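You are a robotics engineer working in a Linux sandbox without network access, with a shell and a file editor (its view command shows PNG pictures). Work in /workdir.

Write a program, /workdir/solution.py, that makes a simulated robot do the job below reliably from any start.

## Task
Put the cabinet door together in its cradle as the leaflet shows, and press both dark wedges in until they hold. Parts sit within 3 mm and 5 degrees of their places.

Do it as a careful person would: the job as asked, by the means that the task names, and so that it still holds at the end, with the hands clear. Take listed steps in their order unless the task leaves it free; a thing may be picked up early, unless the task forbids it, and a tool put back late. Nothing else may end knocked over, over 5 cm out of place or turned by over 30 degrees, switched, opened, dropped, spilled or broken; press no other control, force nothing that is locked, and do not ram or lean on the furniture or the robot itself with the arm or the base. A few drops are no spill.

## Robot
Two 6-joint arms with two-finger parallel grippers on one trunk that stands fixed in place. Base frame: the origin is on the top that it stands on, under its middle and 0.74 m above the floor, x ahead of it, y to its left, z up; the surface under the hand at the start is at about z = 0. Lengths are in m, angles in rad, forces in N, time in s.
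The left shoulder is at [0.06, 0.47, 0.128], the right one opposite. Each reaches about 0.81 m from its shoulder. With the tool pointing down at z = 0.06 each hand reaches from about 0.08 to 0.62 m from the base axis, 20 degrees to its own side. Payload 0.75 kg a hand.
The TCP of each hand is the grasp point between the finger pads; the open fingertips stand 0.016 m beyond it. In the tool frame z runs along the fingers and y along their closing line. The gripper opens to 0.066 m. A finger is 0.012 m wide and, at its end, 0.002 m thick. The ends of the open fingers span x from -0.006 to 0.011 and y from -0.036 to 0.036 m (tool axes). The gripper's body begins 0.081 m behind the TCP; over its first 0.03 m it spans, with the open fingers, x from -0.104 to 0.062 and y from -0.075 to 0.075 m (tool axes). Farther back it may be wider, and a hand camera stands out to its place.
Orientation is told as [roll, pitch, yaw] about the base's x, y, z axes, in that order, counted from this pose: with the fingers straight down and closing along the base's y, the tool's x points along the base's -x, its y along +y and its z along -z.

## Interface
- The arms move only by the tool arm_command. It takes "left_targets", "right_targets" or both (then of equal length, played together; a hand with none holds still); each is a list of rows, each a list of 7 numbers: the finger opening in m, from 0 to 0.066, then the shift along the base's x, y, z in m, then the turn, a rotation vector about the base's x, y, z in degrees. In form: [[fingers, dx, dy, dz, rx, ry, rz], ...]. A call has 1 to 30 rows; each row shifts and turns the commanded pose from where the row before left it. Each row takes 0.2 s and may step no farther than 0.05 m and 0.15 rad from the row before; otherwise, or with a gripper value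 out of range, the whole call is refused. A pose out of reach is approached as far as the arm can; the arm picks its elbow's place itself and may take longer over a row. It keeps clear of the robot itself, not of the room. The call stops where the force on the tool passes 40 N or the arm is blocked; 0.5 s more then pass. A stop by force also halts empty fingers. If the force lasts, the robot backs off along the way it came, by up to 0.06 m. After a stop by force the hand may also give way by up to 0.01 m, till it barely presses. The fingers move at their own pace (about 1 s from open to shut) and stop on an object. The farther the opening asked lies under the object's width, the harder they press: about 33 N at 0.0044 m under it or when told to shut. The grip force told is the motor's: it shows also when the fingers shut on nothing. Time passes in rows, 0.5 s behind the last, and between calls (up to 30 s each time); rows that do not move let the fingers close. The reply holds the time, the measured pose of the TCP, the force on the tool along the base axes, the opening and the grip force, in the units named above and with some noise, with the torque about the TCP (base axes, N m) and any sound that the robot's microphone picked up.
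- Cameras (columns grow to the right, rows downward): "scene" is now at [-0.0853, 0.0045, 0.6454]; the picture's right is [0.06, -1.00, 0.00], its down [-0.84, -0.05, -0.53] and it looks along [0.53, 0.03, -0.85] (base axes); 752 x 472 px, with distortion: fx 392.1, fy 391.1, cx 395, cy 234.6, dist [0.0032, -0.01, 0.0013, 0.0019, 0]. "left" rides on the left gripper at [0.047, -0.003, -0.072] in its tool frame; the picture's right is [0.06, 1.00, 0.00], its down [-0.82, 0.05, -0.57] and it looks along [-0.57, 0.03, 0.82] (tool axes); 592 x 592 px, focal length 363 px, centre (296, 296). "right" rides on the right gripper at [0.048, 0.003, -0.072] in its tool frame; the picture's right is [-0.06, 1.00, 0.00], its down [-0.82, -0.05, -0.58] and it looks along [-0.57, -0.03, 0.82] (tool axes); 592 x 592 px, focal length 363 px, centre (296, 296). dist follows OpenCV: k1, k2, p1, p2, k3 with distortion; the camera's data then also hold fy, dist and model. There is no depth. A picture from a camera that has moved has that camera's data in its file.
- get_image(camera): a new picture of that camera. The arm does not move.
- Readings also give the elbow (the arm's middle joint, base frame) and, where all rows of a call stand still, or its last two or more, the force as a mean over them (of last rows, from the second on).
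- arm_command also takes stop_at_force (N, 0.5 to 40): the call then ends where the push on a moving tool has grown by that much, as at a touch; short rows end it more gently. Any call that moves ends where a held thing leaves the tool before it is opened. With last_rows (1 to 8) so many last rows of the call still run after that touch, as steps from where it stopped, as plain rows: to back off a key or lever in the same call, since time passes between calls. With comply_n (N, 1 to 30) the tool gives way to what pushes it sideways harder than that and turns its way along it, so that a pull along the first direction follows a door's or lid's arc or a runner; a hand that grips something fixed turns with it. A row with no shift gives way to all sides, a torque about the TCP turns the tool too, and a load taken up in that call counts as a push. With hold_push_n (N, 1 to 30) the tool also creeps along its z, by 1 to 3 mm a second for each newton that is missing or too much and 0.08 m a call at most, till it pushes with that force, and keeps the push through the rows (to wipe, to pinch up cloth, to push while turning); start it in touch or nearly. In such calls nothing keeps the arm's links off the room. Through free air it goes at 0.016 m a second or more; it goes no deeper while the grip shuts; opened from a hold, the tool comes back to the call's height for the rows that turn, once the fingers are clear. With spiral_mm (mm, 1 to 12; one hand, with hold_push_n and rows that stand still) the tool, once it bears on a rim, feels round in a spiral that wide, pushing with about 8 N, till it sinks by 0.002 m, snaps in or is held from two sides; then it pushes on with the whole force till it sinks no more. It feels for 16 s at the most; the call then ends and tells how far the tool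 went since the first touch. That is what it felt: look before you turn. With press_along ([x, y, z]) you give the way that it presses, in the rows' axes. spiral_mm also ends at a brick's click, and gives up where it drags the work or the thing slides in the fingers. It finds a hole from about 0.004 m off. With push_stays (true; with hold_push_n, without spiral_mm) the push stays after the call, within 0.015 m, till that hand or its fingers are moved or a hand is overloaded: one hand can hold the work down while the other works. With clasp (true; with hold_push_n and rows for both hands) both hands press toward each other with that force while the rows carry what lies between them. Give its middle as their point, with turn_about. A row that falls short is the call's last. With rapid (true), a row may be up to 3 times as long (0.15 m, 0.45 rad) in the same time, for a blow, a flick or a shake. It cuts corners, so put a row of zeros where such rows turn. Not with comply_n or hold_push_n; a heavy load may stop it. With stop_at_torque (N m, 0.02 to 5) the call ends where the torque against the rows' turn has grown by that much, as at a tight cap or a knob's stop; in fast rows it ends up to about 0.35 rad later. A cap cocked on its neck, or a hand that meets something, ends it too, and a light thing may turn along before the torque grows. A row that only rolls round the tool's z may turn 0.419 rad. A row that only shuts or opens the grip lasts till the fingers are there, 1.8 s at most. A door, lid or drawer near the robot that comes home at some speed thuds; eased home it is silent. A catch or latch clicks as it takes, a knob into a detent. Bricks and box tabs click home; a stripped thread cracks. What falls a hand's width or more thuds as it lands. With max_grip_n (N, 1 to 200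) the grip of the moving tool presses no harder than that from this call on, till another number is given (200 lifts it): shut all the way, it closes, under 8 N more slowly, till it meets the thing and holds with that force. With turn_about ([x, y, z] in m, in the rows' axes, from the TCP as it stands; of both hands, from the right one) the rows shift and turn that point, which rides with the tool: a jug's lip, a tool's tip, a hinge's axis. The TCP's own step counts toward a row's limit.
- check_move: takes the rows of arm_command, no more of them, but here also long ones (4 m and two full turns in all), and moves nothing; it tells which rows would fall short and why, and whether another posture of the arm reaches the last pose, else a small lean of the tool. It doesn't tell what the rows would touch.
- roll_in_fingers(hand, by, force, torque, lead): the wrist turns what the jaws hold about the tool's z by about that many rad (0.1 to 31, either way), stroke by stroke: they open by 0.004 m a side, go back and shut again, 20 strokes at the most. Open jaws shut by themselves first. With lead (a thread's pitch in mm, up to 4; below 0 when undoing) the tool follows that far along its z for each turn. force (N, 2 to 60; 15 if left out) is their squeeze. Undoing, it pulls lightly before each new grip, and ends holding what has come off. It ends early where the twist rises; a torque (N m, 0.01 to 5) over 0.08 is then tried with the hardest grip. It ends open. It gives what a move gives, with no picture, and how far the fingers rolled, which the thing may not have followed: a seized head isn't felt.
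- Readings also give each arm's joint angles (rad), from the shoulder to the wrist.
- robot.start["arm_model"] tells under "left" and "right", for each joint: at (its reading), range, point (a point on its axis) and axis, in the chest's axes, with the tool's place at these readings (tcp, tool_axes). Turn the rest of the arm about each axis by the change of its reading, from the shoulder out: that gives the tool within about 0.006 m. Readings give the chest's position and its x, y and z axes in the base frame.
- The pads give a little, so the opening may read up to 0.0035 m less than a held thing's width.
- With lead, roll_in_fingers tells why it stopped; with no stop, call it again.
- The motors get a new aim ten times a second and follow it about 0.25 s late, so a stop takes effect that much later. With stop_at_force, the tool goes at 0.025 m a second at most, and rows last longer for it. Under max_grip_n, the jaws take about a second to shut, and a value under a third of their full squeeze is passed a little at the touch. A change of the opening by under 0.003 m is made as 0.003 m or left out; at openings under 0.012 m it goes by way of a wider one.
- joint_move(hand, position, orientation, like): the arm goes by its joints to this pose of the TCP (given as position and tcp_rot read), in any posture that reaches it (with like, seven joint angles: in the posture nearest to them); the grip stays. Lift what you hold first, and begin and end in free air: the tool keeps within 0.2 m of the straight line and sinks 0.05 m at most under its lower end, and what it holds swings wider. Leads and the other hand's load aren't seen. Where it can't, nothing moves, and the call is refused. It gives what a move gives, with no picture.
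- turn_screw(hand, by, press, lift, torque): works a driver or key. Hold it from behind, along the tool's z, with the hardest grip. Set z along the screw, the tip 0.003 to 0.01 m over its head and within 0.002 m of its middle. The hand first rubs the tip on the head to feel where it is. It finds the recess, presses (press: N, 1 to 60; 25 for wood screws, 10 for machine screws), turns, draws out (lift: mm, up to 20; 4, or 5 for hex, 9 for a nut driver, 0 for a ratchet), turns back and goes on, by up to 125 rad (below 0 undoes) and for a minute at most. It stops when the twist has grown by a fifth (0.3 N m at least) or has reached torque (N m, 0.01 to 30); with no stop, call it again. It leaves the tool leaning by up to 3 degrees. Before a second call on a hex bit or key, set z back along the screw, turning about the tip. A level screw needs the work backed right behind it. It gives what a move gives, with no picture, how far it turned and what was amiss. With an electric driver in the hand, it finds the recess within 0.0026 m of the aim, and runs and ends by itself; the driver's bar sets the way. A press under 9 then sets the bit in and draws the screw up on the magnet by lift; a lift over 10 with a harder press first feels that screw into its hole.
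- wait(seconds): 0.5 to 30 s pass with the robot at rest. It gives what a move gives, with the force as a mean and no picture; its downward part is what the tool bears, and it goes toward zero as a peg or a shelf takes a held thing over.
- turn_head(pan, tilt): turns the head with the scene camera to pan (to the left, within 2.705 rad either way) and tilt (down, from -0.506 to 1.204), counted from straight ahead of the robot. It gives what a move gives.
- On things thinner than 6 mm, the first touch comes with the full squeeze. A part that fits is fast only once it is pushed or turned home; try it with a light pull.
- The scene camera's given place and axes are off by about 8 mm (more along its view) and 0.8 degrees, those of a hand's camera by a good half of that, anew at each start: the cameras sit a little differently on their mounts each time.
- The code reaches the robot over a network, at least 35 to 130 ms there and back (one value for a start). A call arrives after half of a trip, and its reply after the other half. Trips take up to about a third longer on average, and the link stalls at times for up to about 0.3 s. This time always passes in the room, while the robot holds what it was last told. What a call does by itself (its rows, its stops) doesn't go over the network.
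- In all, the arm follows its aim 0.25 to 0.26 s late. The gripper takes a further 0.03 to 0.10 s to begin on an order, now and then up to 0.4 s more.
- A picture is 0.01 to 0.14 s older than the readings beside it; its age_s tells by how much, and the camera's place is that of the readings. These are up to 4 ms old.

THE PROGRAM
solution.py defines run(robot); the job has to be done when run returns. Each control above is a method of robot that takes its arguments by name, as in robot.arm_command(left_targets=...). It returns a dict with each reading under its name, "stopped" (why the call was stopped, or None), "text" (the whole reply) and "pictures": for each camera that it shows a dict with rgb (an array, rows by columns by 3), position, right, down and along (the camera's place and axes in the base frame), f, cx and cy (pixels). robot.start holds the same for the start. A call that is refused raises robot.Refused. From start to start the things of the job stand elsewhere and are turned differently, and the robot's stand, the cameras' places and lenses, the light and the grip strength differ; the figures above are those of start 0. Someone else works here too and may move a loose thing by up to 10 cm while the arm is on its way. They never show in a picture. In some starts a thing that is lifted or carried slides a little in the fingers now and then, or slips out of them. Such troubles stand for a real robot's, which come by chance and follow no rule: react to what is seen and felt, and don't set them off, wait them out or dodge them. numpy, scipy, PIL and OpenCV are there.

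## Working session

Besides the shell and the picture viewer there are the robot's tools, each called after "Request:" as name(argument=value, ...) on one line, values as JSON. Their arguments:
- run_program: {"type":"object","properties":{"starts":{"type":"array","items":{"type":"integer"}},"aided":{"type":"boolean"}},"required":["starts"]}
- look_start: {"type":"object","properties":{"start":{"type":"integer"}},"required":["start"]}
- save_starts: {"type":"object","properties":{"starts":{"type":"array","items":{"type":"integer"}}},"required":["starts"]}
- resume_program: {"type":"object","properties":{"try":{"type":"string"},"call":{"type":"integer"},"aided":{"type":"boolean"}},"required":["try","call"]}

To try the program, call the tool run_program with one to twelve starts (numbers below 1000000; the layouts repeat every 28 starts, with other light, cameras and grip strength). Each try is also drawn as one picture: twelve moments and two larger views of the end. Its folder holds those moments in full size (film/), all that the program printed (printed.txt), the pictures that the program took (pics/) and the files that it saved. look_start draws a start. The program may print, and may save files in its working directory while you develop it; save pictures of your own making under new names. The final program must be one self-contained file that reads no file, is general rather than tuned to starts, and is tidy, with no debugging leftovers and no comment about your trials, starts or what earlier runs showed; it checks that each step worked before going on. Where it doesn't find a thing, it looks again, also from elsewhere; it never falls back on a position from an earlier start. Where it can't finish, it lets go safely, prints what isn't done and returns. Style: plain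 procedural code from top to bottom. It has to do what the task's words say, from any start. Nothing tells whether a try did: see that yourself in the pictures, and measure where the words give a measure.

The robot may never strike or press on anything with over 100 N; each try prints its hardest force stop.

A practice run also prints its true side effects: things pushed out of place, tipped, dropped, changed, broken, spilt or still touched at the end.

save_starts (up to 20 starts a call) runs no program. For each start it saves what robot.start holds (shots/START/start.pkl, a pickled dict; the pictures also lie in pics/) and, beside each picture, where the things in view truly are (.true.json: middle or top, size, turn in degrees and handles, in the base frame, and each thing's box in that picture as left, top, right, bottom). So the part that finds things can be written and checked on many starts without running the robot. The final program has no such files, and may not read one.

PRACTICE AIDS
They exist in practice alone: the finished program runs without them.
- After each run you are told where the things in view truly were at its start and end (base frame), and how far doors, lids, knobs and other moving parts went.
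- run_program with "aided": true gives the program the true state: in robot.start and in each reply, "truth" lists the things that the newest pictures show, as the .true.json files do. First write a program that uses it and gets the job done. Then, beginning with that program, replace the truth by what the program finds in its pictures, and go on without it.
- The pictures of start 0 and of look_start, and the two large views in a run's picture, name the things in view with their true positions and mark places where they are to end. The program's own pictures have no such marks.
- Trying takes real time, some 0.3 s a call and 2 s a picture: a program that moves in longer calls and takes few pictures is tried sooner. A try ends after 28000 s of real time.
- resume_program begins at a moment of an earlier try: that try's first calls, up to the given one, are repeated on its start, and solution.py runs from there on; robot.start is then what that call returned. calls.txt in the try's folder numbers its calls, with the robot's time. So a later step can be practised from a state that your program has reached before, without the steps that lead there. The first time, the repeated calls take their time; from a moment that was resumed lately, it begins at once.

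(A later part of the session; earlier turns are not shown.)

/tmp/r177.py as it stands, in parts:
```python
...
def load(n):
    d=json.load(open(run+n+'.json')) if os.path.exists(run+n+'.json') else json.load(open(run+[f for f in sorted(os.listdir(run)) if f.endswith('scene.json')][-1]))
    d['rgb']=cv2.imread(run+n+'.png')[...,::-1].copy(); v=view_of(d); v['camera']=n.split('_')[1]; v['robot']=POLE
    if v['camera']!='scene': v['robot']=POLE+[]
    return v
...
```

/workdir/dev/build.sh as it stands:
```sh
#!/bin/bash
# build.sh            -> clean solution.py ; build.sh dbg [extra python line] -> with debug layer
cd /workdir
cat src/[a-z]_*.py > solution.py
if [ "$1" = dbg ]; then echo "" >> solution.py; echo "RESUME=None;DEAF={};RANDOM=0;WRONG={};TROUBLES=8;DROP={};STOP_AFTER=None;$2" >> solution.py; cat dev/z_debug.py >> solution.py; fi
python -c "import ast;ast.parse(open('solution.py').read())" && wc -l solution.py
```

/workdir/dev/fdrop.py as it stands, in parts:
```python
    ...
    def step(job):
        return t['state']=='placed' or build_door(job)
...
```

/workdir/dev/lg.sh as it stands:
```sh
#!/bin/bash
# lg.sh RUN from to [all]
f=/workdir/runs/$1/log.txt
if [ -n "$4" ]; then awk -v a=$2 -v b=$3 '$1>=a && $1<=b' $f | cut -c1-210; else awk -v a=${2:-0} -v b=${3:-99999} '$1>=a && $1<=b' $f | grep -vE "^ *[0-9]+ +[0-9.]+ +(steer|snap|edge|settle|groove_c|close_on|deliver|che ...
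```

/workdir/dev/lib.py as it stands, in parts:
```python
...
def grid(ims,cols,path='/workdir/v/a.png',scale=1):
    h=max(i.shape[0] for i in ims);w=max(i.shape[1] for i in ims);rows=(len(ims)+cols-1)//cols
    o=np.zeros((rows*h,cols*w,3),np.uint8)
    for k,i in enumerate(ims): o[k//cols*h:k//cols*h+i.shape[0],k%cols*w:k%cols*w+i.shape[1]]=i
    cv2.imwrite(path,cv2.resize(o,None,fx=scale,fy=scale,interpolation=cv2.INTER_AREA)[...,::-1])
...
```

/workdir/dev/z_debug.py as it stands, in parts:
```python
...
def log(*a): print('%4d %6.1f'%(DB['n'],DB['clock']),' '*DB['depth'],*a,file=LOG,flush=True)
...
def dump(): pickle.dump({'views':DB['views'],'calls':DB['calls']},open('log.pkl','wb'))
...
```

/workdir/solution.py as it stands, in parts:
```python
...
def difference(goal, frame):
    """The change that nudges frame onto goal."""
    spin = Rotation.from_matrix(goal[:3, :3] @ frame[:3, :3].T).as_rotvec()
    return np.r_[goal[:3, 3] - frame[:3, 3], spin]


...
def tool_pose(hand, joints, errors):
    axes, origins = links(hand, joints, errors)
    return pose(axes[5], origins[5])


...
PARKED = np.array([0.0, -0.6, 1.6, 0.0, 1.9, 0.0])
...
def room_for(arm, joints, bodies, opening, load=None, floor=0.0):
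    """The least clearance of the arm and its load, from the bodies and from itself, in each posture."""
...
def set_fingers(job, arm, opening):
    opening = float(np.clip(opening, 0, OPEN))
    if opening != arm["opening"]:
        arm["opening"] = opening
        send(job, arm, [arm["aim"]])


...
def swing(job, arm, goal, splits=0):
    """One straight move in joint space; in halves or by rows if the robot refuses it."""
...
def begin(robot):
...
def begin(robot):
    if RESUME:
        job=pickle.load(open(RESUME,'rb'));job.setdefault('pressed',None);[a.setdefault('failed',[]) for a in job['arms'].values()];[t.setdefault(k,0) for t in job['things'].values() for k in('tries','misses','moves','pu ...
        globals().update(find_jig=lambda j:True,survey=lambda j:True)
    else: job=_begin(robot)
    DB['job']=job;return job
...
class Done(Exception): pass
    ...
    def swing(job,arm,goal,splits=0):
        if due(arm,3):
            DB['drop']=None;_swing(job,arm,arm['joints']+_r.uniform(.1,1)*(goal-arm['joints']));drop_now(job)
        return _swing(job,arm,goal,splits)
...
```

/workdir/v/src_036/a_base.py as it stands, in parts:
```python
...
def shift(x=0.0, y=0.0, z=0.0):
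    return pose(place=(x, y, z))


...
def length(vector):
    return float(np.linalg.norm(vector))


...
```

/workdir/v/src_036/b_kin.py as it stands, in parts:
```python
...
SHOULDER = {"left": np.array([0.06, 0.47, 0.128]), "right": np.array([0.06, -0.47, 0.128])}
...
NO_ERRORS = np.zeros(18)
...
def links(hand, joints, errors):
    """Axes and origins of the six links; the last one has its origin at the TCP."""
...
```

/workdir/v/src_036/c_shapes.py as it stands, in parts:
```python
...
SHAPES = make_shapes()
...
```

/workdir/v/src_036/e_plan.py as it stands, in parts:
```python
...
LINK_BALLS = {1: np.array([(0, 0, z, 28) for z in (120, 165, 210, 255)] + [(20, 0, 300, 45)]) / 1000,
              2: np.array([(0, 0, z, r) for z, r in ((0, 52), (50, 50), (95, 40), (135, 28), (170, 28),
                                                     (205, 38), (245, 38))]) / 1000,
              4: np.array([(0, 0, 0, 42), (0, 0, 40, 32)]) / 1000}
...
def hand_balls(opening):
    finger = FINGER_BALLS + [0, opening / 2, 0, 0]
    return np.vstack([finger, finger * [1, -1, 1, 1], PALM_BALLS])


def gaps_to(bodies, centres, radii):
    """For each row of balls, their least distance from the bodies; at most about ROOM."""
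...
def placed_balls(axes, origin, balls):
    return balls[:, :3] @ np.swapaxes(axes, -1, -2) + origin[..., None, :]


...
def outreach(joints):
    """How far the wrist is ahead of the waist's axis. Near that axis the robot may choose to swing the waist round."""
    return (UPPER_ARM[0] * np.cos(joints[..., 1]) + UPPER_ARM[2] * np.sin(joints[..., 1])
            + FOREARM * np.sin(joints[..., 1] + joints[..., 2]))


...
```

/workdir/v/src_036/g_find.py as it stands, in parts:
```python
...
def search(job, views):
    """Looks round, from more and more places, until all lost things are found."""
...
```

```bash
cd /workdir; export OMP_NUM_THREADS=1 OPENBLAS_NUM_THREADS=1; cat > dev/body.py <<'EOF'
exec(open('/workdir/dev/lib.py').read())
import re
rows=[]
for d in sorted(glob.glob('runs/0[23]*_start*'))+glob.glob('runs/014_start*')+glob.glob('runs/019_start12'):
    if not os.path.exists(d+'/log.pkl'): continue
    txt=open(d+'/log.txt').read()
    hits={}
    for m in re.finditer(r"^ *(\d+) .*TEXT (left|right) hand out of reach.*?: row (\d+) .*meet the robot's body; short by ([0-9.]+)",txt,re.M): hits[int(m[1])]=(m[2],int(m[3]),float(m[4]))
    try: calls=pickle.load(open(d+'/log.pkl','rb'))['calls']
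    except Exception as e: continue
    for n,k,a,rep,aims in calls:
        if k not in('arm_command','joint_move') or not aims: continue
        hand=a.get('hand') or ('left' if 'left_targets' in a else 'right')
        j=np.delete(rep[hand+'_joint angles'],2)
        rows.append((d[5:],n,hand,k,j,aims[hand][0],rep[hand+'_width'],hits.get(n),len(a.get(hand+'_targets',[]))))
pickle.dump(rows,open('v/body.pkl','wb'));print(len(rows),sum(r[7] is not None for r in rows))
EOF
time python dev/body.py; cat > dev/body2.py <<'EOF'
exec(open('/workdir/dev/lib.py').read())
rows=pickle.load(open('v/body.pkl','rb'))
def feats(hand,j,w):
    axes,origins=links(hand,j,NO_ERRORS);own=hand_balls(w)
    h=placed_balls(axes[5],origins[5],own);wr=placed_balls(axes[4],origins[4],LINK_BALLS[4]);fo=placed_balls(axes[2],origins[2],LINK_BALLS[2])
    P=np.vstack([h,wr,fo]);R=np.r_[own[:,3],LINK_BALLS[4][:,3],LINK_BALLS[2][:,3]]
    base=[(SHAPES['arm base'],shift(*SHOULDER[hand][:2]))]
    g=gaps_to(base,P[:,None],R[:,None]-0.1+0.1);rad=np.linalg.norm(P[:,:2]-SHOULDER[hand][:2],axis=1)-R
    k=np.argmin(np.where(P[:,2]-R<0.2,rad,9))
    return g.min(),g.argmin(),rad[k],k,P[k,2],np.linalg.norm(P[:,:2],axis=1).min()
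for d,n,hand,k,j,aim,w,hit,nr in rows:
    if hit:
        f=feats(hand,j,w)
        print(d,n,hand[0],'row %d/%d short %.3f'%(hit[1],nr,hit[2]),j.round(2),'gap %.0f ball %d rad %.0f ball %d z %.0f pole %.0f'%(f[0]*1e3,f[1],f[2]*1e3,f[3],f[4]*1e3,f[5]*1e3),'out %.0f'%(outreach(j)*1e3))
EOF
python dev/body2.py | awk 'NR%2==0 || $1!="036_start203"' | cut -c1-170
```

```text
70127 109
023_start120 111 l row 1/2 short 0.009 [ 1.32  0.76  1.18  0.49  1.82 -2.51] gap 32 ball 0 rad 402 ball 26 z 88 pole 55 out 529
023_start120 112 l row 2/2 short 0.004 [ 1.32  0.76  1.18  0.5   1.82 -2.51] gap 32 ball 0 rad 402 ball 26 z 89 pole 55 out 529
023_start120 333 l row 2/2 short 0.009 [ 1.98  0.19  2.03 -0.66  0.91 -1.39] gap 32 ball 0 rad 292 ball 32 z 128 pole 55 out 355
023_start120 335 l row 2/2 short 0.009 [ 1.97  0.19  2.04 -0.66  0.91 -1.39] gap 32 ball 0 rad 291 ball 32 z 127 pole 56 out 354
023_start120 351 l row 1/2 short 0.009 [1.45 0.47 1.51 0.19 1.33 0.75] gap 32 ball 0 rad 377 ball 45 z 143 pole 46 out 464
023_start120 352 l row 1/2 short 0.004 [1.45 0.47 1.51 0.19 1.33 0.75] gap 32 ball 0 rad 377 ball 45 z 143 pole 46 out 464
026_start148 1042 r row 1/2 short 0.007 [ 1.69  0.37  1.95 -0.56  1.31 -0.64] gap 32 ball 0 rad 273 ball 45 z 101 pole 75 out 385
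027_start154 113 r row 1/2 short 0.005 [ 1.3   0.82  1.12  0.49  1.8  -2.49] gap 32 ball 0 rad 411 ball 10 z 71 pole 61 out 539
027_start154 334 l row 1/1 short 0.010 [1.42 0.51 1.48 0.28 1.05 1.89] gap 32 ball 0 rad 410 ball 38 z 129 pole 57 out 473
027_start154 350 r row 1/1 short 0.010 [1.43 0.52 1.46 0.18 1.33 0.75] gap 32 ball 0 rad 390 ball 39 z 134 pole 57 out 476
027_start154 401 l row 1/2 short 0.003 [ 1.26  0.56  1.66  1.01  0.94 -1.9 ] gap 32 ball 0 rad 336 ball 59 z 229 pole 59 out 450
027_start163 194 l row 1/1 short 0.004 [ 1.41  0.28  2.19  1.13  0.9  -2.25] gap 32 ball 0 rad 256 ball 60 z 207 pole 63 out 328
036_start202 975 r row 1/1 short 0.005 [ 0.16 -0.48  2.81  0.26  0.6  -1.  ] gap 32 ball 0 rad 91 ball 52 z 215 pole 419 out 133
036_start202 990 r row 2/2 short 0.009 [-0.1  -0.61  2.78  0.35  0.87  1.86] gap 18 ball 32 rad 80 ball 32 z 131 pole 439 out 126
036_start202 991 r row 2/2 short 0.004 [-0.09 -0.61  2.78  0.35  0.87  1.87] gap 18 ball 32 rad 80 ball 32 z 132 pole 438 out 126
036_start202 992 r row 2/2 short 0.009 [-0.09 -0.61  2.78  0.35  0.87  1.87] gap 18 ball 32 rad 80 ball 32 z 132 pole 438 out 126
036_start203 1040 r row 6/6 short 0.010 [ 0.47 -0.82  2.77  0.14  0.97 -0.87] gap 11 ball 45 rad 72 ball 45 z 149 pole 360 out 100
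036_start203 1046 r row 4/4 short 0.007 [ 0.5  -0.79  2.76  0.13  0.96 -0.86] gap 14 ball 45 rad 75 ball 45 z 148 pole 356 out 105
036_start203 1058 r row 2/2 short 0.004 [ 1.09 -0.62  2.81 -0.45  0.76 -0.49] gap 16 ball 45 rad 76 ball 52 z 233 pole 281 out 118
036_start203 1100 r row 2/2 short 0.004 [ 1.09 -0.62  2.82 -0.46  0.76 -0.48] gap 16 ball 45 rad 75 ball 52 z 232 pole 281 out 117
036_start203 1289 r row 5/6 short 0.009 [ 1.47 -0.39  2.61 -0.51  1.29 -0.98] gap 17 ball 38 rad 78 ball 45 z 166 pole 286 out 180
036_start203 1294 r row 2/2 short 0.006 [ 1.44 -0.42  2.61 -0.51  1.32 -1.01] gap 14 ball 38 rad 75 ball 38 z 162 pole 291 out 177
036_start203 1353 r row 5/6 short 0.009 [ 1.4  -0.41  2.61 -0.49  1.25 -1.04] gap 15 ball 38 rad 79 ball 38 z 154 pole 287 out 178
036_start203 1358 r row 2/2 short 0.004 [ 1.39 -0.43  2.61 -0.49  1.28 -1.07] gap 13 ball 38 rad 76 ball 38 z 161 pole 292 out 175
036_start203 1412 r row 2/5 short 0.008 [ 1.08 -0.37  2.75 -0.47  0.66 -1.76] gap 32 ball 0 rad 100 ball 51 z 95 pole 312 out 155
036_start203 1481 r row 5/6 short 0.009 [ 1.32 -0.49  2.62 -0.42  1.2  -1.2 ] gap 14 ball 38 rad 75 ball 38 z 161 pole 295 out 166
036_start203 1486 r row 2/2 short 0.004 [ 1.31 -0.51  2.62 -0.42  1.24 -1.22] gap 11 ball 38 rad 71 ball 38 z 166 pole 301 out 163
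036_start203 1496 r row 5/6 short 0.010 [ 1.44 -0.44  2.62 -0.52  1.27  2.13] gap 14 ball 39 rad 77 ball 39 z 159 pole 310 out 173
036_start203 1501 r row 2/2 short 0.005 [ 1.42 -0.48  2.62 -0.52  1.32  2.1 ] gap 11 ball 39 rad 71 ball 39 z 167 pole 316 out 168
036_start203 1524 r row 5/6 short 0.005 [ 1.28 -0.51  2.64 -0.45  1.19  1.85] gap 15 ball 39 rad 74 ball 39 z 162 pole 322 out 161
036_start203 1530 r row 5/5 short 0.005 [ 1.25 -0.52  2.64 -0.46  1.19  1.82] gap 15 ball 39 rad 72 ball 39 z 162 pole 329 out 159
036_start203 1551 r row 3/4 short 0.009 [ 1.46 -0.42  2.63 -0.55  1.29  2.2 ] gap 12 ball 39 rad 76 ball 39 z 154 pole 307 out 174
036_start203 1553 r row 5/5 short 0.005 [ 1.44 -0.42  2.63 -0.55  1.29  2.17] gap 12 ball 39 rad 75 ball 39 z 156 pole 309 out 174
036_start203 1578 r row 2/2 short 0.004 [ 0.57 -0.7   2.72  0.05  1.02 -0.92] gap 12 ball 45 rad 71 ball 45 z 151 pole 340 out 123
036_start203 1599 r row 5/6 short 0.008 [ 0.96 -0.63  2.65 -0.22  1.1  -1.82] gap 14 ball 38 rad 73 ball 38 z 166 pole 339 out 143
036_start203 1604 r row 2/2 short 0.004 [ 0.96 -0.64  2.64 -0.22  1.13 -1.82] gap 11 ball 38 rad 70 ball 38 z 171 pole 341 out 142
036_start203 1631 r row 2/2 short 0.006 [ 0.77 -0.58  2.74 -0.14  0.92 -0.19] gap 22 ball 46 rad 83 ball 46 z 127 pole 359 out 136
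036_start203 1653 r row 1/2 short 0.003 [ 0.97 -0.59  2.73 -0.28  0.93  2.67] gap 19 ball 50 rad 71 ball 50 z 177 pole 354 out 135
036_start203 1678 r row 1/2 short 0.008 [ 0.68 -0.68  2.71 -0.06  1.    2.37] gap 16 ball 32 rad 72 ball 50 z 183 pole 380 out 126
036_start203 1680 r row 3/3 short 0.010 [ 0.68 -0.7   2.71 -0.06  1.03  2.37] gap 13 ball 32 rad 70 ball 50 z 186 pole 381 out 124
036_start203 1706 r row 2/3 short 0.009 [ 0.47 -0.76  2.71  0.09  1.09 -0.72] gap 16 ball 46 rad 75 ball 46 z 151 pole 373 out 115
036_start203 1708 r row 5/5 short 0.006 [ 0.48 -0.75  2.7   0.09  1.09 -0.72] gap 18 ball 46 rad 78 ball 46 z 153 pole 372 out 118
036_start203 1732 r row 2/4 short 0.004 [ 1.22 -0.53  2.63 -0.38  1.17 -1.34] gap 14 ball 38 rad 72 ball 38 z 163 pole 305 out 159
036_start203 1734 r row 5/5 short 0.004 [ 1.19 -0.53  2.63 -0.38  1.18 -1.36] gap 14 ball 38 rad 72 ball 38 z 164 pole 308 out 159
036_start203 1759 r row 2/2 short 0.003 [ 0.8  -0.63  2.71 -0.16  0.99  2.44] gap 16 ball 32 rad 77 ball 32 z 139 pole 369 out 134
036_start207 1025 r row 1/1 short 0.007 [ 0.04 -0.52  2.79  1.01  0.64  1.37] gap 32 ball 0 rad 90 ball 52 z 225 pole 411 out 132
036_start207 1026 r row 1/1 short 0.017 [ 0.04 -0.52  2.79  1.01  0.64  1.37] gap 32 ball 0 rad 90 ball 52 z 225 pole 411 out 132
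036_start207 1030 r row 3/4 short 0.009 [ 0.07 -0.52  2.8   1.06  0.59  1.33] gap 32 ball 0 rad 89 ball 52 z 222 pole 408 out 131
036_start207 1041 r row 3/3 short 0.011 [ 0.03 -0.44  2.77  0.98  0.67  1.35] gap 32 ball 0 rad 103 ball 52 z 218 pole 414 out 145
036_start207 1045 r row 3/3 short 0.005 [ 0.06 -0.38  2.78  1.06  0.61  1.28] gap 32 ball 0 rad 105 ball 52 z 207 pole 410 out 147
036_start207 1067 r row 1/1 short 0.015 [ 0.04 -0.45  2.76  0.97  0.7   1.4 ] gap 32 ball 0 rad 103 ball 52 z 221 pole 409 out 145
036_start207 1071 r row 3/3 short 0.009 [ 0.08 -0.41  2.76  1.    0.66  1.38] gap 32 ball 0 rad 105 ball 51 z 80 pole 405 out 148
036_start207 1072 r row 2/2 short 0.004 [ 0.08 -0.43  2.76  0.97  0.68  1.39] gap 32 ball 0 rad 104 ball 51 z 82 pole 405 out 146
036_start209 828 r row 5/6 short 0.006 [ 0.98 -0.14  2.4  -0.1   1.47  0.72] gap 32 ball 0 rad 120 ball 17 z 75 pole 304 out 249
014_start22 155 l row 1/1 short 0.007 [ 0.63 -0.2   2.59  0.42  1.06  0.71] gap 22 ball 1 rad 102 ball 45 z 119 pole 319 out 204
014_start22 260 l row 1/2 short 0.003 [ 0.63 -0.22  2.59  0.42  1.07  0.71] gap 22 ball 1 rad 101 ball 45 z 121 pole 320 out 201
014_start22 276 l row 1/1 short 0.007 [ 1.87 -0.11  2.6  -0.51  1.   -0.6 ] gap 32 ball 0 rad 109 ball 39 z 101 pole 228 out 210
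014_start34 725 r row 7/8 short 0.007 [-0.61 -0.22  2.74 -2.39 -1.48  0.52] gap -5 ball 45 rad 53 ball 45 z 128 pole 420 out 169
014_start34 729 r row 4/4 short 0.008 [-0.55 -0.22  2.77 -2.34 -1.45  0.54] gap -6 ball 45 rad 51 ball 45 z 126 pole 406 out 161
014_start34 731 r row 1/4 short 0.013 [-0.55 -0.25  2.77 -2.35 -1.48  0.56] gap -10 ball 45 rad 47 ball 45 z 130 pole 403 out 158
014_start34 732 r row 1/6 short 0.024 [-0.55 -0.25  2.77 -2.35 -1.48  0.56] gap -10 ball 45 rad 47 ball 45 z 130 pole 403 out 158
014_start34 742 r row 7/8 short 0.008 [-0.6  -0.21  2.74 -2.37 -1.47  0.52] gap -4 ball 45 rad 53 ball 45 z 127 pole 417 out 168
014_start34 746 r row 3/3 short 0.009 [-0.55 -0.22  2.77 -2.34 -1.45  0.54] gap -7 ball 45 rad 51 ball 45 z 125 pole 405 out 160
014_start34 748 r row 1/4 short 0.011 [-0.55 -0.26  2.77 -2.34 -1.48  0.57] gap -10 ball 45 rad 48 ball 45 z 132 pole 402 out 157
014_start34 749 r row 1/6 short 0.024 [-0.55 -0.26  2.77 -2.34 -1.48  0.57] gap -10 ball 45 rad 48 ball 45 z 132 pole 402 out 157
014_start34 759 r row 7/8 short 0.004 [-0.6  -0.2   2.75 -2.37 -1.47  0.52] gap -5 ball 45 rad 52 ball 45 z 126 pole 416 out 167
014_start34 763 r row 3/3 short 0.009 [-0.56 -0.22  2.77 -2.34 -1.45  0.53] gap -7 ball 45 rad 50 ball 45 z 125 pole 406 out 160
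014_start34 765 r row 1/3 short 0.009 [-0.56 -0.25  2.77 -2.34 -1.48  0.56] gap -10 ball 45 rad 48 ball 45 z 131 pole 403 out 158
014_start34 766 r row 1/5 short 0.045 [-0.56 -0.25  2.77 -2.34 -1.48  0.56] gap -10 ball 45 rad 48 ball 45 z 131 pole 403 out 158
014_start34 776 r row 7/8 short 0.009 [-0.61 -0.21  2.74 -2.37 -1.47  0.52] gap -5 ball 45 rad 53 ball 45 z 127 pole 417 out 167
014_start34 780 r row 4/4 short 0.008 [-0.55 -0.22  2.78 -2.33 -1.44  0.53] gap -7 ball 45 rad 50 ball 45 z 125 pole 405 out 159
014_start34 781 r row 2/2 short 0.003 [-0.55 -0.24  2.78 -2.34 -1.46  0.55] gap -9 ball 45 rad 49 ball 45 z 128 pole 403 out 158
014_start34 782 r row 1/4 short 0.015 [-0.55 -0.26  2.78 -2.34 -1.48  0.56] gap -10 ball 45 rad 48 ball 45 z 131 pole 402 out 157
014_start34 783 r row 1/6 short 0.024 [-0.55 -0.26  2.78 -2.34 -1.48  0.56] gap -10 ball 45 rad 48 ball 45 z 131 pole 402 out 157
014_start34 793 r row 7/8 short 0.004 [-0.6  -0.21  2.74 -2.37 -1.47  0.52] gap -4 ball 45 rad 53 ball 45 z 127 pole 416 out 167
014_start34 797 r row 3/3 short 0.008 [-0.55 -0.22  2.77 -2.33 -1.45  0.53] gap -7 ball 45 rad 51 ball 45 z 125 pole 405 out 161
014_start34 799 r row 1/3 short 0.005 [-0.55 -0.26  2.77 -2.34 -1.48  0.56] gap -10 ball 45 rad 48 ball 45 z 132 pole 401 out 157
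014_start34 800 r row 1/6 short 0.023 [-0.55 -0.26  2.77 -2.34 -1.48  0.56] gap -10 ball 45 rad 48 ball 45 z 132 pole 401 out 157
019_start12 818 r row 1/1 short 0.006 [-0.4  -0.01  2.65  0.94  1.26 -2.66] gap 32 ball 0 rad 103 ball 45 z 97 pole 432 out 201
real	0m7.474s
user	0m6.974s
sys	0m0.284s
```

```bash
cd /workdir; export OMP_NUM_THREADS=1 OPENBLAS_NUM_THREADS=1; cat > dev/body3.py <<'EOF'
exec(open('/workdir/dev/lib.py').read())
import matplotlib; matplotlib.use('Agg'); import matplotlib.pyplot as plt
rows=pickle.load(open('v/body.pkl','rb'))
J=np.array([r[4] for r in rows]);hit=np.array([r[7] is not None for r in rows]);last=np.array([r[7] is not None and r[7][1]==r[8] for r in rows])
cmd=np.array([r[3]=='arm_command' for r in rows])
near=J[:,2]>2.3
axes,origins=links('right',J,NO_ERRORS)
S=SHOULDER['right']
def rad(P): return np.linalg.norm(P[:,:2]-S[:2],axis=1)
fig,ax=plt.subplots(2,3,figsize=(15,9))
for a,(nm,P) in zip(ax.ravel(),[('wrist',origins[3]),('tcp-130',origins[5]-.13*axes[5][:,:,2]),('tcp-90',origins[5]-.09*axes[5][:,:,2]),('tcp',origins[5])]):
    a.plot(rad(P)[near&~hit&cmd],P[near&~hit&cmd,2],'g.',ms=2);a.plot(rad(P)[near&~cmd],P[near&~cmd,2],'b.',ms=2);a.plot(rad(P)[near&hit],P[near&hit,2],'r+');a.set_title(nm);a.set_xlim(0.05,.3);a.set_ylim(0,.35);a.grid()
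a=ax[1,1];a.plot(J[near&~hit,2],J[near&~hit,4],'g.',ms=2);a.plot(J[near&hit,2],J[near&hit,4],'r+');a.set_title('elbow vs wrist');a.grid()
a=ax[1,2];a.plot(J[near&~hit,2],(J[:,4]*np.cos(J[:,3]))[near&~hit],'g.',ms=2);a.plot(J[near&hit,2],(J[:,4]*np.cos(J[:,3]))[near&hit],'r+');a.set_title('elbow vs pitch in plane');a.grid()
plt.tight_layout();plt.savefig('v/a.png',dpi=75)
EOF
python dev/body3.py 2>&1 | tail -3; dev/lg.sh 036_start209 815 850 a | cut -c1-200
```

```text
    import matplotlib; matplotlib.use('Agg'); import matplotlib.pyplot as plt
    ^^^^^^^^^^^^^^^^^
ModuleNotFoundError: No module named 'matplotlib'
 816  856.5  snap scene s0.91 n212 [-0.0 0.0 0.0|-0.0 -0.0 0.0] 
 816  856.5  take_one ['wedge 1']
 821  862.2   snap right s0.90 n150 [-0.1 -0.1 -0.1|0.0 0.0 -0.0] 
 824  865.5   snap right s0.88 n111 [-0.0 0.2 0.3|-0.0 0.0 0.0] 
 824  865.5   refit wedge 1 1 821:s0.94 w0.71 n84 moved [0.1 -0.6 0.3|-1.6 0.6 -0.0] seat [129.9 107.7 -211.8|58.8 -76.5 -82.0]
 824  865.5   pick wedge 1 right clx ap[ 0.  -0.9 -0.4] pin[ 0  6 17] cost 1.5
 825  869.2    REFUSED joint_move it found no way there; nothing moved
 826  870.5    REFUSED joint_move it found no way there; nothing moved
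 827  871.6    REFUSED joint_move it found no way there; nothing moved
 828  873.2    TEXT right hand out of reach, approached as far as the arm can: row 5 (row 5: the arm would meet the robot's body; short by 0.006 m and 0.07 rad)
 828  873.2  TROUBLE the right arm did not get to its posture
 832  876.9  snap scene s0.91 n212 [-0.0 0.0 0.0|0.0 -0.0 -0.0] 
 832  876.9  take_one ['wedge 1']
 832  876.9   pick wedge 1 right clx ap[ 0.  -1.  -0.1] pin[ 0  6 19] cost 1.5
 836  883.0    snap scene s0.91 n165 [0.0 0.0 -0.0|-0.0 -0.0 0.0] 
 837  883.0    snap right s0.94 n61 [-0.1 0.2 0.2|0.0 0.0 -0.0] 
 837  883.0    refit wedge 1 1 836:s0.00 w0.00 n0 837:s0.92 w0.61 n62 moved [-0.3 0.2 -0.1|-0.1 -0.0 -0.1] seat [130.2 107.5 -211.9|58.7 -76.5 -82.2]
 837  883.0    close_on 
 837  883.0     settle 
 838  884.3      steer r [-3.9 -0.3 -18.6|-0.6 0.3 0.5] miss [-0.6 -0.4 -0.1|0.1 0.1 -0.1] F [1. 1. 0.]
 839  885.2      edge [[-0.6, -0.4, -0.1]] -> [[-1.5, -0.4, -1.4]] F [ 1. -1.  0.]
 839  885.2      -> 2.1
 840  886.0     steer r [1.0 0.6 -8.6|0.1 -0.2 -0.3] miss [-0.3 -0.1 -0.8|-0.1 0.1 0.1] F [-0.  0.  1.]
 841  886.7     steer r [-0.2 0.3 -9.2|0.1 -0.1 -0.1] miss [0.2 0.0 0.1|0.1 0.0 -0.2] F [1. 0. 1.]
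 842  887.7     steer r [-0.7 0.2 -10.1|-0.1 -0.0 0.2] miss [0.0 -0.0 -0.4|-0.1 0.0 0.1] F [1. 0. 2.]
 842  887.7     settle 
 842  887.7      -> 0.4
 844  889.9     -> width 0.0065
 845  891.4    steer r [0.0 0.0 42.0|0.0 0.0 0.0] miss [-1.0 -0.6 -0.2|-0.1 -0.0 0.4] F [ 0. -1. -1.]
 847  892.5    snap scene s0.91 n159 [0.0 -0.0 -0.0|-0.0 0.0 0.0] 
 848  892.5    snap right s0.94 n45 [-0.1 0.1 0.4|0.0 0.0 0.0] 
 848  892.5    refit wedge 1 1 847:s0.81 w0.58 n18 moved [-0.6 -0.5 0.6|0.0 0.1 0.1] seat [132.2 109.3 -170.9|59.5 -76.0 -81.8]
 848  892.5  deliver 
 848  892.5   put wedge 1 right seat [ 308.86 -151.46  215.5 ] cost 0.1
 850  895.5    REFUSED joint_move it found no way there; nothing moved
```

```bash
cd /workdir; export OMP_NUM_THREADS=1 OPENBLAS_NUM_THREADS=1; cat > dev/body3.py <<'EOF'
exec(open('/workdir/dev/lib.py').read())
rows=pickle.load(open('v/body.pkl','rb'))
J=np.array([r[4] for r in rows]);hit=np.array([r[7] is not None for r in rows])
cmd=np.array([r[3]=='arm_command' for r in rows])
near=J[:,2]>2.3
axes,origins=links('right',J,NO_ERRORS)
S=SHOULDER['right']
def rad(P): return np.linalg.norm(P[:,:2]-S[:2],axis=1)
def plot(x,y,xl,yl,title,step):
    im=np.full((420,420,3),255,np.uint8)
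    f=lambda x,y:(int((x-xl[0])/(xl[1]-xl[0])*420),int(420-(y-yl[0])/(yl[1]-yl[0])*420))
    for v in np.arange(xl[0],xl[1],step[0]): cv2.line(im,f(v,yl[0]),f(v,yl[1]),(220,220,220));cv2.putText(im,'%.2f'%v,(f(v,0)[0],415),0,.35,(0,0,0))
    for v in np.arange(yl[0],yl[1],step[1]): cv2.line(im,f(xl[0],v),f(xl[1],v),(220,220,220));cv2.putText(im,'%.2f'%v,(0,f(0,v)[1]),0,.35,(0,0,0))
    for m,c,r in((near&~cmd,(0,0,255),1),(near&~hit&cmd,(0,160,0),1),(near&hit,(255,0,0),2)):
        for a,b in zip(x[m],y[m]): cv2.circle(im,f(a,b),r,c,-1)
    cv2.putText(im,title,(100,15),0,.5,(0,0,0));return im
ims=[plot(rad(P),P[:,2],(.05,.3),(0,.35),nm,(.05,.05)) for nm,P in [('wrist',origins[3]),('tcp-130',origins[5]-.13*axes[5][:,:,2]),('tcp-80',origins[5]-.08*axes[5][:,:,2]),('tcp',origins[5])]]
ims+=[plot(J[:,2],J[:,4]*np.cos(J[:,3]),(2.3,3),(-1,2.2),'elbow/pitch',(.1,.5)),plot(J[:,2],J[:,1],(2.3,3),(-1.5,.6),'elbow/shoulder',(.1,.5))]
grid(ims,3)
EOF
python dev/body3.py 2>&1 | tail -3
```

```text
(no output)
```

View /workdir/v/a.png

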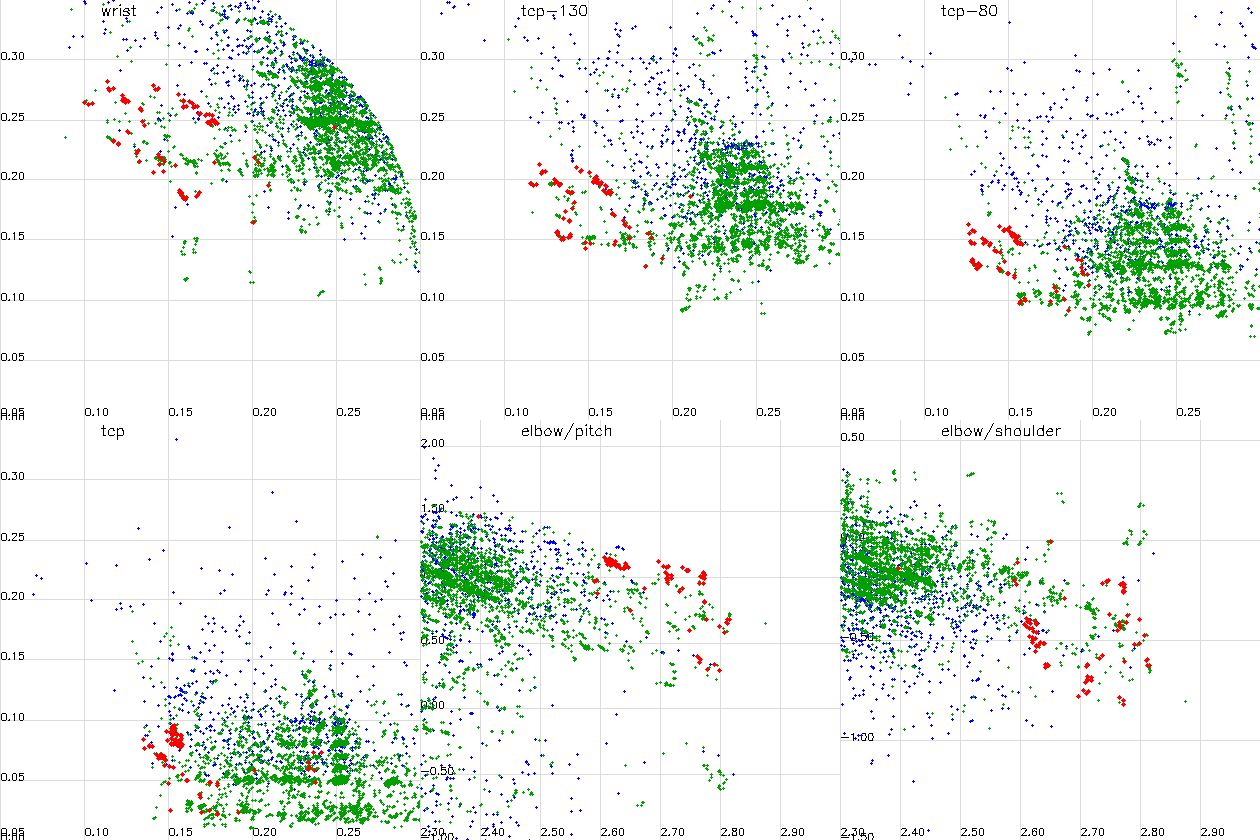

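```bash
cd /workdir; cat > dev/e_probe.py <<'EOF'

import pickle
def run(robot):
    job=begin(robot);job['floor']=0.0
    for arm in job["arms"].values():
        bend = max(0.9 - arm["joints"][2], 0)
        if arm["joints"][1] > PARKED[1]:
            swing(job, arm, arm["joints"] + [0, -0.3 - 0.55 * bend, bend, 0, -0.45 * bend, 0])
    for arm in job["arms"].values(): swing(job,arm,PARKED)
    arm=job['arms']['right'];rng=np.random.default_rng(1);out=[]
    for w in (0.02,0.056):
      set_fingers(job,arm,w)
      for waist in (0.1,0.7,1.3):
        swing(job,arm,np.array([waist,-0.55,2.0,0,1.2,0]));ref=arm['aim'].copy()
        for i in range(130):
            while True:
                mid=np.array([waist+rng.uniform(-.4,.4),rng.uniform(-.9,.2),rng.uniform(2.1,2.5),rng.uniform(-1.3,1.3),rng.uniform(.35,1.6),rng.uniform(-2.9,2.9)])
                end=mid+[0,rng.uniform(-.3,.3),0,0,rng.uniform(-.2,.4),0];end[2]=rng.uniform(2.75,2.98)
                T=tool_pose('right',np.array([mid,end]),NO_ERRORS)
                if T[1,2,3]>0.0 and T[1,2,3]<0.16 and T[0,2,3]>0.01 and outreach(end)>0.07 and room_for(arm,mid,[],w)[0]>0.02: break
            path=np.vstack([np.linspace(ref,mid,6)[1:],np.linspace(mid,end,26)[1:]]);T=tool_pose('right',np.vstack([ref,path]),NO_ERRORS)
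            rows=[[w,*difference(b,a)[:3].tolist(),*np.degrees(difference(b,a)[3:]).tolist()] for a,b in zip(T[:-1],T[1:])]
            try: rep=robot.check_move(right_targets=rows);text=rep['text']
            except robot.Refused as e: text='REFUSED '+str(e)
            out.append((w,path,text))
            if len(out)<4: print(text[:700])
        pickle.dump(out,open('probe.pkl','wb'))
EOF
cat src/[a-z]_*.py dev/e_probe.py > solution.py
```

```text
(no output)
```

Request:
run_program(starts=[203], aided=true)

```text
start 203: the program ran to its end; ended at 95 s after 792 calls; force stops 0; side effects: none; picture: runs/037_start203/film.png
truly, at the start (base frame, m): upper stile middle [0.088, 0.009, 0.023], turned -85.0 degrees; end rail middle [0.444, 0.182, 0.01], turned -65.0 degrees; middle rail middle [0.253, 0.361, 0.01], turned -83.0 degrees; end rail middle [0.336, 0.23, 0.01], turned 89.0 degrees; raised panel middle [0.234, -0.35, 0.074], turned -90.0 degrees; raised panel middle [0.298, -0.35, 0.074], turned -90.0 degrees; dark wedge middle [0.15, -0.308, 0.028], turned -90.0 degrees; dark wedge middle [0.15, -0.352, 0.028], turned -90.0 degrees; lower stile middle [0.215, -0.02, 0.035], turned -90.0 degrees; door leaflet middle [0.527, -0.146, 0.133], turned -73.0 degrees
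truly, at the end (base frame, m): upper stile middle [0.088, 0.009, 0.023], turned -85.0 degrees; end rail middle [0.444, 0.182, 0.01], turned -65.0 degrees; middle rail middle [0.253, 0.361, 0.01], turned -83.0 degrees; end rail middle [0.336, 0.23, 0.01], turned 89.0 degrees; raised panel middle [0.234, -0.35, 0.074], turned -90.0 degrees; raised panel middle [0.298, -0.35, 0.074], turned -90.0 degrees; dark wedge middle [0.15, -0.308, 0.028], turned -90.0 degrees; dark wedge middle [0.15, -0.352, 0.028], turned -90.0 degrees; lower stile middle [0.215, -0.02, 0.035], turned -90.0 degrees; door leaflet middle [0.527, -0.146, 0.133], turned -73.0 degrees
right hand would fall short: row 17, 18, 19, 20, 21, 22, 23, 24, 25, 26, 27, 28, 29, 30 (row 17: the arm would meet the robot's body; short by 0.007 m and 0.017 rad; no clear posture reaches the last pose from here)
right hand would fall short: row 22, 23, 24, 25, 26, 27, 28, 29, 30 (row 22: the arm would meet the robot's body; short by 0.005 m and 0.017 rad; no clear posture reaches the last pose from here)
right hand would fall short: row 28, 29, 30 (row 28: the arm would meet the robot's body; short by 0.013 m and 0.035 rad; no clear posture reaches the last pose from here; it does with the tool turned by [-0.157, 0.349, -0.367] rad about the base axes)
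```

```bash
cd /workdir; dev/build.sh; export OMP_NUM_THREADS=1 OPENBLAS_NUM_THREADS=1; cat > dev/body4.py <<'EOF'
exec(open('/workdir/dev/lib.py').read())
import re,collections
out=pickle.load(open('runs/037_start203/probe.pkl','rb'))
B=[];why=collections.Counter()
for w,path,text in out:
    m=re.search(r"\(row (\d+): ([^;]*); short by ([0-9.]+)",text)
    why[m[2] if m else text[:40]]+=1
    if m and 'body' in m[2] and int(m[1])>5:
        k=int(m[1])-1;step=length(difference(tool_pose('right',path[k],NO_ERRORS),tool_pose('right',path[k-1],NO_ERRORS))[:3])
        B.append((w,path[k]-(path[k]-path[k-1])*min(float(m[3])/step,1.5),True))
    elif not m: B.append((w,path[-1],False))
print(why)
pickle.dump(B,open('v/B.pkl','wb'))
base=[(SHAPES['arm base'],shift(*SHOULDER['right'][:2]))]
R=[]
for w,j,b in B:
    axes,origins=links('right',j,NO_ERRORS);own=hand_balls(w)
    P=np.vstack([placed_balls(axes[5],origins[5],own),placed_balls(axes[4],origins[4],LINK_BALLS[4]),placed_balls(axes[2],origins[2],LINK_BALLS[2])]);r=np.r_[own[:,3],LINK_BALLS[4][:,3],LINK_BALLS[2][:,3]]
    g=gaps_to(base,P[:,None],r[:,None]+.1)+.1
    k=g.argmin();R.append((b,k,g[k]*1e3,np.linalg.norm(P[k,:2]-SHOULDER['right'][:2])*1e3-r[k]*1e3,P[k,2]*1e3,j[2],j[1],j[4]))
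R=np.array(R)
for b in (1,0):
  for k in np.unique(R[R[:,0]==b,1]):
    s=R[(R[:,1]==k)&(R[:,0]==b)];print('blocked' if b else 'free','ball',int(k),'n',len(s),'gap q',np.quantile(s[:,2],[0,.1,.5,.9,1]).round(),'z',np.quantile(s[:,4],[0,.5,1]).round(),'elbow',np.quantile(s[:,5],[0,.5,1]).round(2))
EOF
python dev/body4.py
```

```text
2607 solution.py
Counter({"the arm would meet the robot's body": 616, 'every row is in reach': 164})
blocked ball 0 n 12 gap q [ 9. 16. 27. 37. 43.] z [ 21.  41. 120.] elbow [2.39 2.5  2.59]
blocked ball 1 n 15 gap q [-3.  5. 26. 42. 53.] z [ 15.  42. 116.] elbow [2.39 2.51 2.66]
blocked ball 2 n 1 gap q [52. 52. 52. 52. 52.] z [97. 97. 97.] elbow [2.44 2.44 2.44]
blocked ball 3 n 3 gap q [17. 17. 18. 26. 28.] z [19. 30. 32.] elbow [2.67 2.68 2.68]
blocked ball 6 n 1 gap q [23. 23. 23. 23. 23.] z [40. 40. 40.] elbow [2.54 2.54 2.54]
blocked ball 7 n 1 gap q [-5. -5. -5. -5. -5.] z [145. 145. 145.] elbow [2.63 2.63 2.63]
blocked ball 8 n 1 gap q [7. 7. 7. 7. 7.] z [145. 145. 145.] elbow [2.53 2.53 2.53]
blocked ball 10 n 3 gap q [17. 19. 30. 48. 52.] z [126. 130. 147.] elbow [2.46 2.55 2.59]
blocked ball 11 n 5 gap q [-12. -11.   3.  18.  28.] z [137. 142. 155.] elbow [2.58 2.63 2.65]
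blocked ball 12 n 9 gap q [-9. -4. 15. 34. 43.] z [ 53. 148. 159.] elbow [2.58 2.65 2.79]
blocked ball 13 n 5 gap q [-3. -1.  3. 10. 11.] z [142. 156. 162.] elbow [2.57 2.64 2.69]
blocked ball 16 n 9 gap q [ 5.  7. 15. 28. 39.] z [ 9. 25. 81.] elbow [2.39 2.55 2.67]
blocked ball 17 n 21 gap q [ 9. 14. 28. 48. 53.] z [ 21.  42. 101.] elbow [2.32 2.56 2.7 ]
blocked ball 18 n 2 gap q [22. 24. 30. 36. 38.] z [ 52.  76. 101.] elbow [2.41 2.44 2.47]
blocked ball 19 n 2 gap q [25. 26. 28. 30. 31.] z [37. 38. 39.] elbow [2.61 2.61 2.62]
blocked ball 21 n 1 gap q [29. 29. 29. 29. 29.] z [43. 43. 43.] elbow [2.61 2.61 2.61]
blocked ball 22 n 1 gap q [36. 36. 36. 36. 36.] z [49. 49. 49.] elbow [2.62 2.62 2.62]
blocked ball 23 n 7 gap q [-3. 12. 26. 32. 34.] z [ 25.  39. 152.] elbow [2.53 2.64 2.79]
blocked ball 24 n 1 gap q [31. 31. 31. 31. 31.] z [48. 48. 48.] elbow [2.6 2.6 2.6]
blocked ball 25 n 5 gap q [-5.  6. 30. 38. 39.] z [ 33.  40. 148.] elbow [2.58 2.73 2.77]
blocked ball 26 n 5 gap q [-6.  1. 31. 49. 53.] z [121. 145. 154.] elbow [2.45 2.52 2.62]
blocked ball 27 n 11 gap q [ 5. 10. 30. 49. 52.] z [ 10.  60. 144.] elbow [2.48 2.66 2.83]
blocked ball 28 n 11 gap q [-11.  -2.   7.  35.  44.] z [130. 149. 155.] elbow [2.49 2.64 2.69]
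blocked ball 29 n 12 gap q [-5. -3. 33. 42. 44.] z [ 57. 144. 161.] elbow [2.52 2.62 2.8 ]
blocked ball 32 n 48 gap q [-12.  -1.  20.  42.  50.] z [ 39. 132. 182.] elbow [2.47 2.76 2.91]
blocked ball 38 n 59 gap q [-9. -1. 23. 46. 51.] z [ 38. 129. 194.] elbow [2.48 2.73 2.91]
blocked ball 39 n 62 gap q [-17.  -4.  23.  49.  55.] z [ 42. 129. 189.] elbow [2.44 2.73 2.86]
blocked ball 40 n 5 gap q [15. 15. 31. 40. 41.] z [ 46. 127. 172.] elbow [2.61 2.7  2.83]
blocked ball 45 n 64 gap q [-16.  -5.  23.  44.  56.] z [ 27. 126. 185.] elbow [2.55 2.74 2.89]
blocked ball 46 n 62 gap q [-9.  3. 21. 35. 50.] z [ 20. 121. 186.] elbow [2.46 2.76 2.93]
blocked ball 50 n 17 gap q [-3. -1. 17. 38. 42.] z [107. 146. 202.] elbow [2.61 2.77 2.89]
blocked ball 51 n 139 gap q [-39. -24.   8.  34.  49.] z [  4. 121. 227.] elbow [2.47 2.73 2.87]
blocked ball 52 n 14 gap q [17. 20. 35. 46. 47.] z [175. 197. 221.] elbow [2.8  2.85 2.93]
blocked ball 53 n 2 gap q [22. 24. 29. 34. 35.] z [195. 196. 198.] elbow [2.88 2.89 2.9 ]
free ball 11 n 1 gap q [45. 45. 45. 45. 45.] z [45. 45. 45.] elbow [2.83 2.83 2.83]
free ball 13 n 1 gap q [49. 49. 49. 49. 49.] z [55. 55. 55.] elbow [2.75 2.75 2.75]
free ball 25 n 2 gap q [29. 29. 30. 31. 31.] z [33. 40. 47.] elbow [2.78 2.78 2.78]
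free ball 27 n 1 gap q [37. 37. 37. 37. 37.] z [56. 56. 56.] elbow [2.75 2.75 2.75]
free ball 32 n 10 gap q [ 1.  5. 39. 58. 59.] z [103. 137. 159.] elbow [2.76 2.77 2.86]
free ball 38 n 7 gap q [ 1.  4. 22. 49. 51.] z [101. 107. 154.] elbow [2.76 2.79 2.84]
free ball 39 n 22 gap q [-18.   2.  30.  53.  60.] z [ 50. 126. 169.] elbow [2.76 2.79 2.9 ]
free ball 45 n 24 gap q [-6.  7. 36. 50. 55.] z [ 54. 121. 170.] elbow [2.75 2.78 2.88]
free ball 46 n 22 gap q [-8. 16. 37. 48. 52.] z [ 52. 126. 173.] elbow [2.76 2.79 2.9 ]
free ball 50 n 13 gap q [-10.  -3.  24.  40.  47.] z [119. 152. 189.] elbow [2.76 2.82 2.89]
free ball 51 n 14 gap q [-38. -26.  13.  39.  48.] z [104. 126. 148.] elbow [2.75 2.79 2.91]
free ball 52 n 26 gap q [18. 23. 43. 61. 64.] z [167. 211. 241.] elbow [2.75 2.86 2.92]
free ball 53 n 20 gap q [12. 17. 35. 52. 73.] z [165. 204. 238.] elbow [2.76 2.88 2.97]
free ball 60 n 1 gap q [57. 57. 57. 57. 57.] z [190. 190. 190.] elbow [2.76 2.76 2.76]
```

```bash
cd /workdir; export OMP_NUM_THREADS=1 OPENBLAS_NUM_THREADS=1; cat > dev/body5.py <<'EOF'
exec(open('/workdir/dev/lib.py').read())
B=pickle.load(open('v/B.pkl','rb'))
J=np.array([b[1] for b in B]);hit=np.array([b[2] for b in B]);W=np.array([b[0] for b in B])
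axes,origins=links('right',J,NO_ERRORS)
S=SHOULDER['right']
def rad(P): return np.linalg.norm(P[:,:2]-S[:2],axis=1)
def plot(x,y,xl,yl,title,step):
    im=np.full((420,420,3),255,np.uint8)
    f=lambda x,y:(int((x-xl[0])/(xl[1]-xl[0])*420),int(420-(y-yl[0])/(yl[1]-yl[0])*420))
    for v in np.arange(xl[0],xl[1],step[0]): cv2.line(im,f(v,yl[0]),f(v,yl[1]),(220,220,220));cv2.putText(im,'%.2f'%v,(f(v,0)[0],415),0,.35,(0,0,0))
    for v in np.arange(yl[0],yl[1],step[1]): cv2.line(im,f(xl[0],v),f(xl[1],v),(220,220,220));cv2.putText(im,'%.2f'%v,(0,f(0,v)[1]),0,.35,(0,0,0))
    for m,c,r in((~hit,(0,160,0),2),(hit&(W<.03),(255,0,0),2),(hit&(W>.03),(0,0,255),2)):
        for a,b in zip(x[m],y[m]): cv2.circle(im,f(a,b),r,c,-1)
    cv2.putText(im,title,(100,15),0,.5,(0,0,0));return im
L=[('tcp-130',origins[5]-.13*axes[5][:,:,2]),('tcp-80',origins[5]-.08*axes[5][:,:,2]),('tcp',origins[5])]
ims=[plot(rad(P),P[:,2],(.0,.3),(0,.3),nm,(.05,.05)) for nm,P in L]+[plot(P[:,0]-S[0],P[:,1]-S[1],(-.1,.25),(-.1,.25),nm+' top',(.05,.05)) for nm,P in L]
grid(ims,3)
EOF
python dev/body5.py 2>&1 | tail -3
```

```text
(no output)
```

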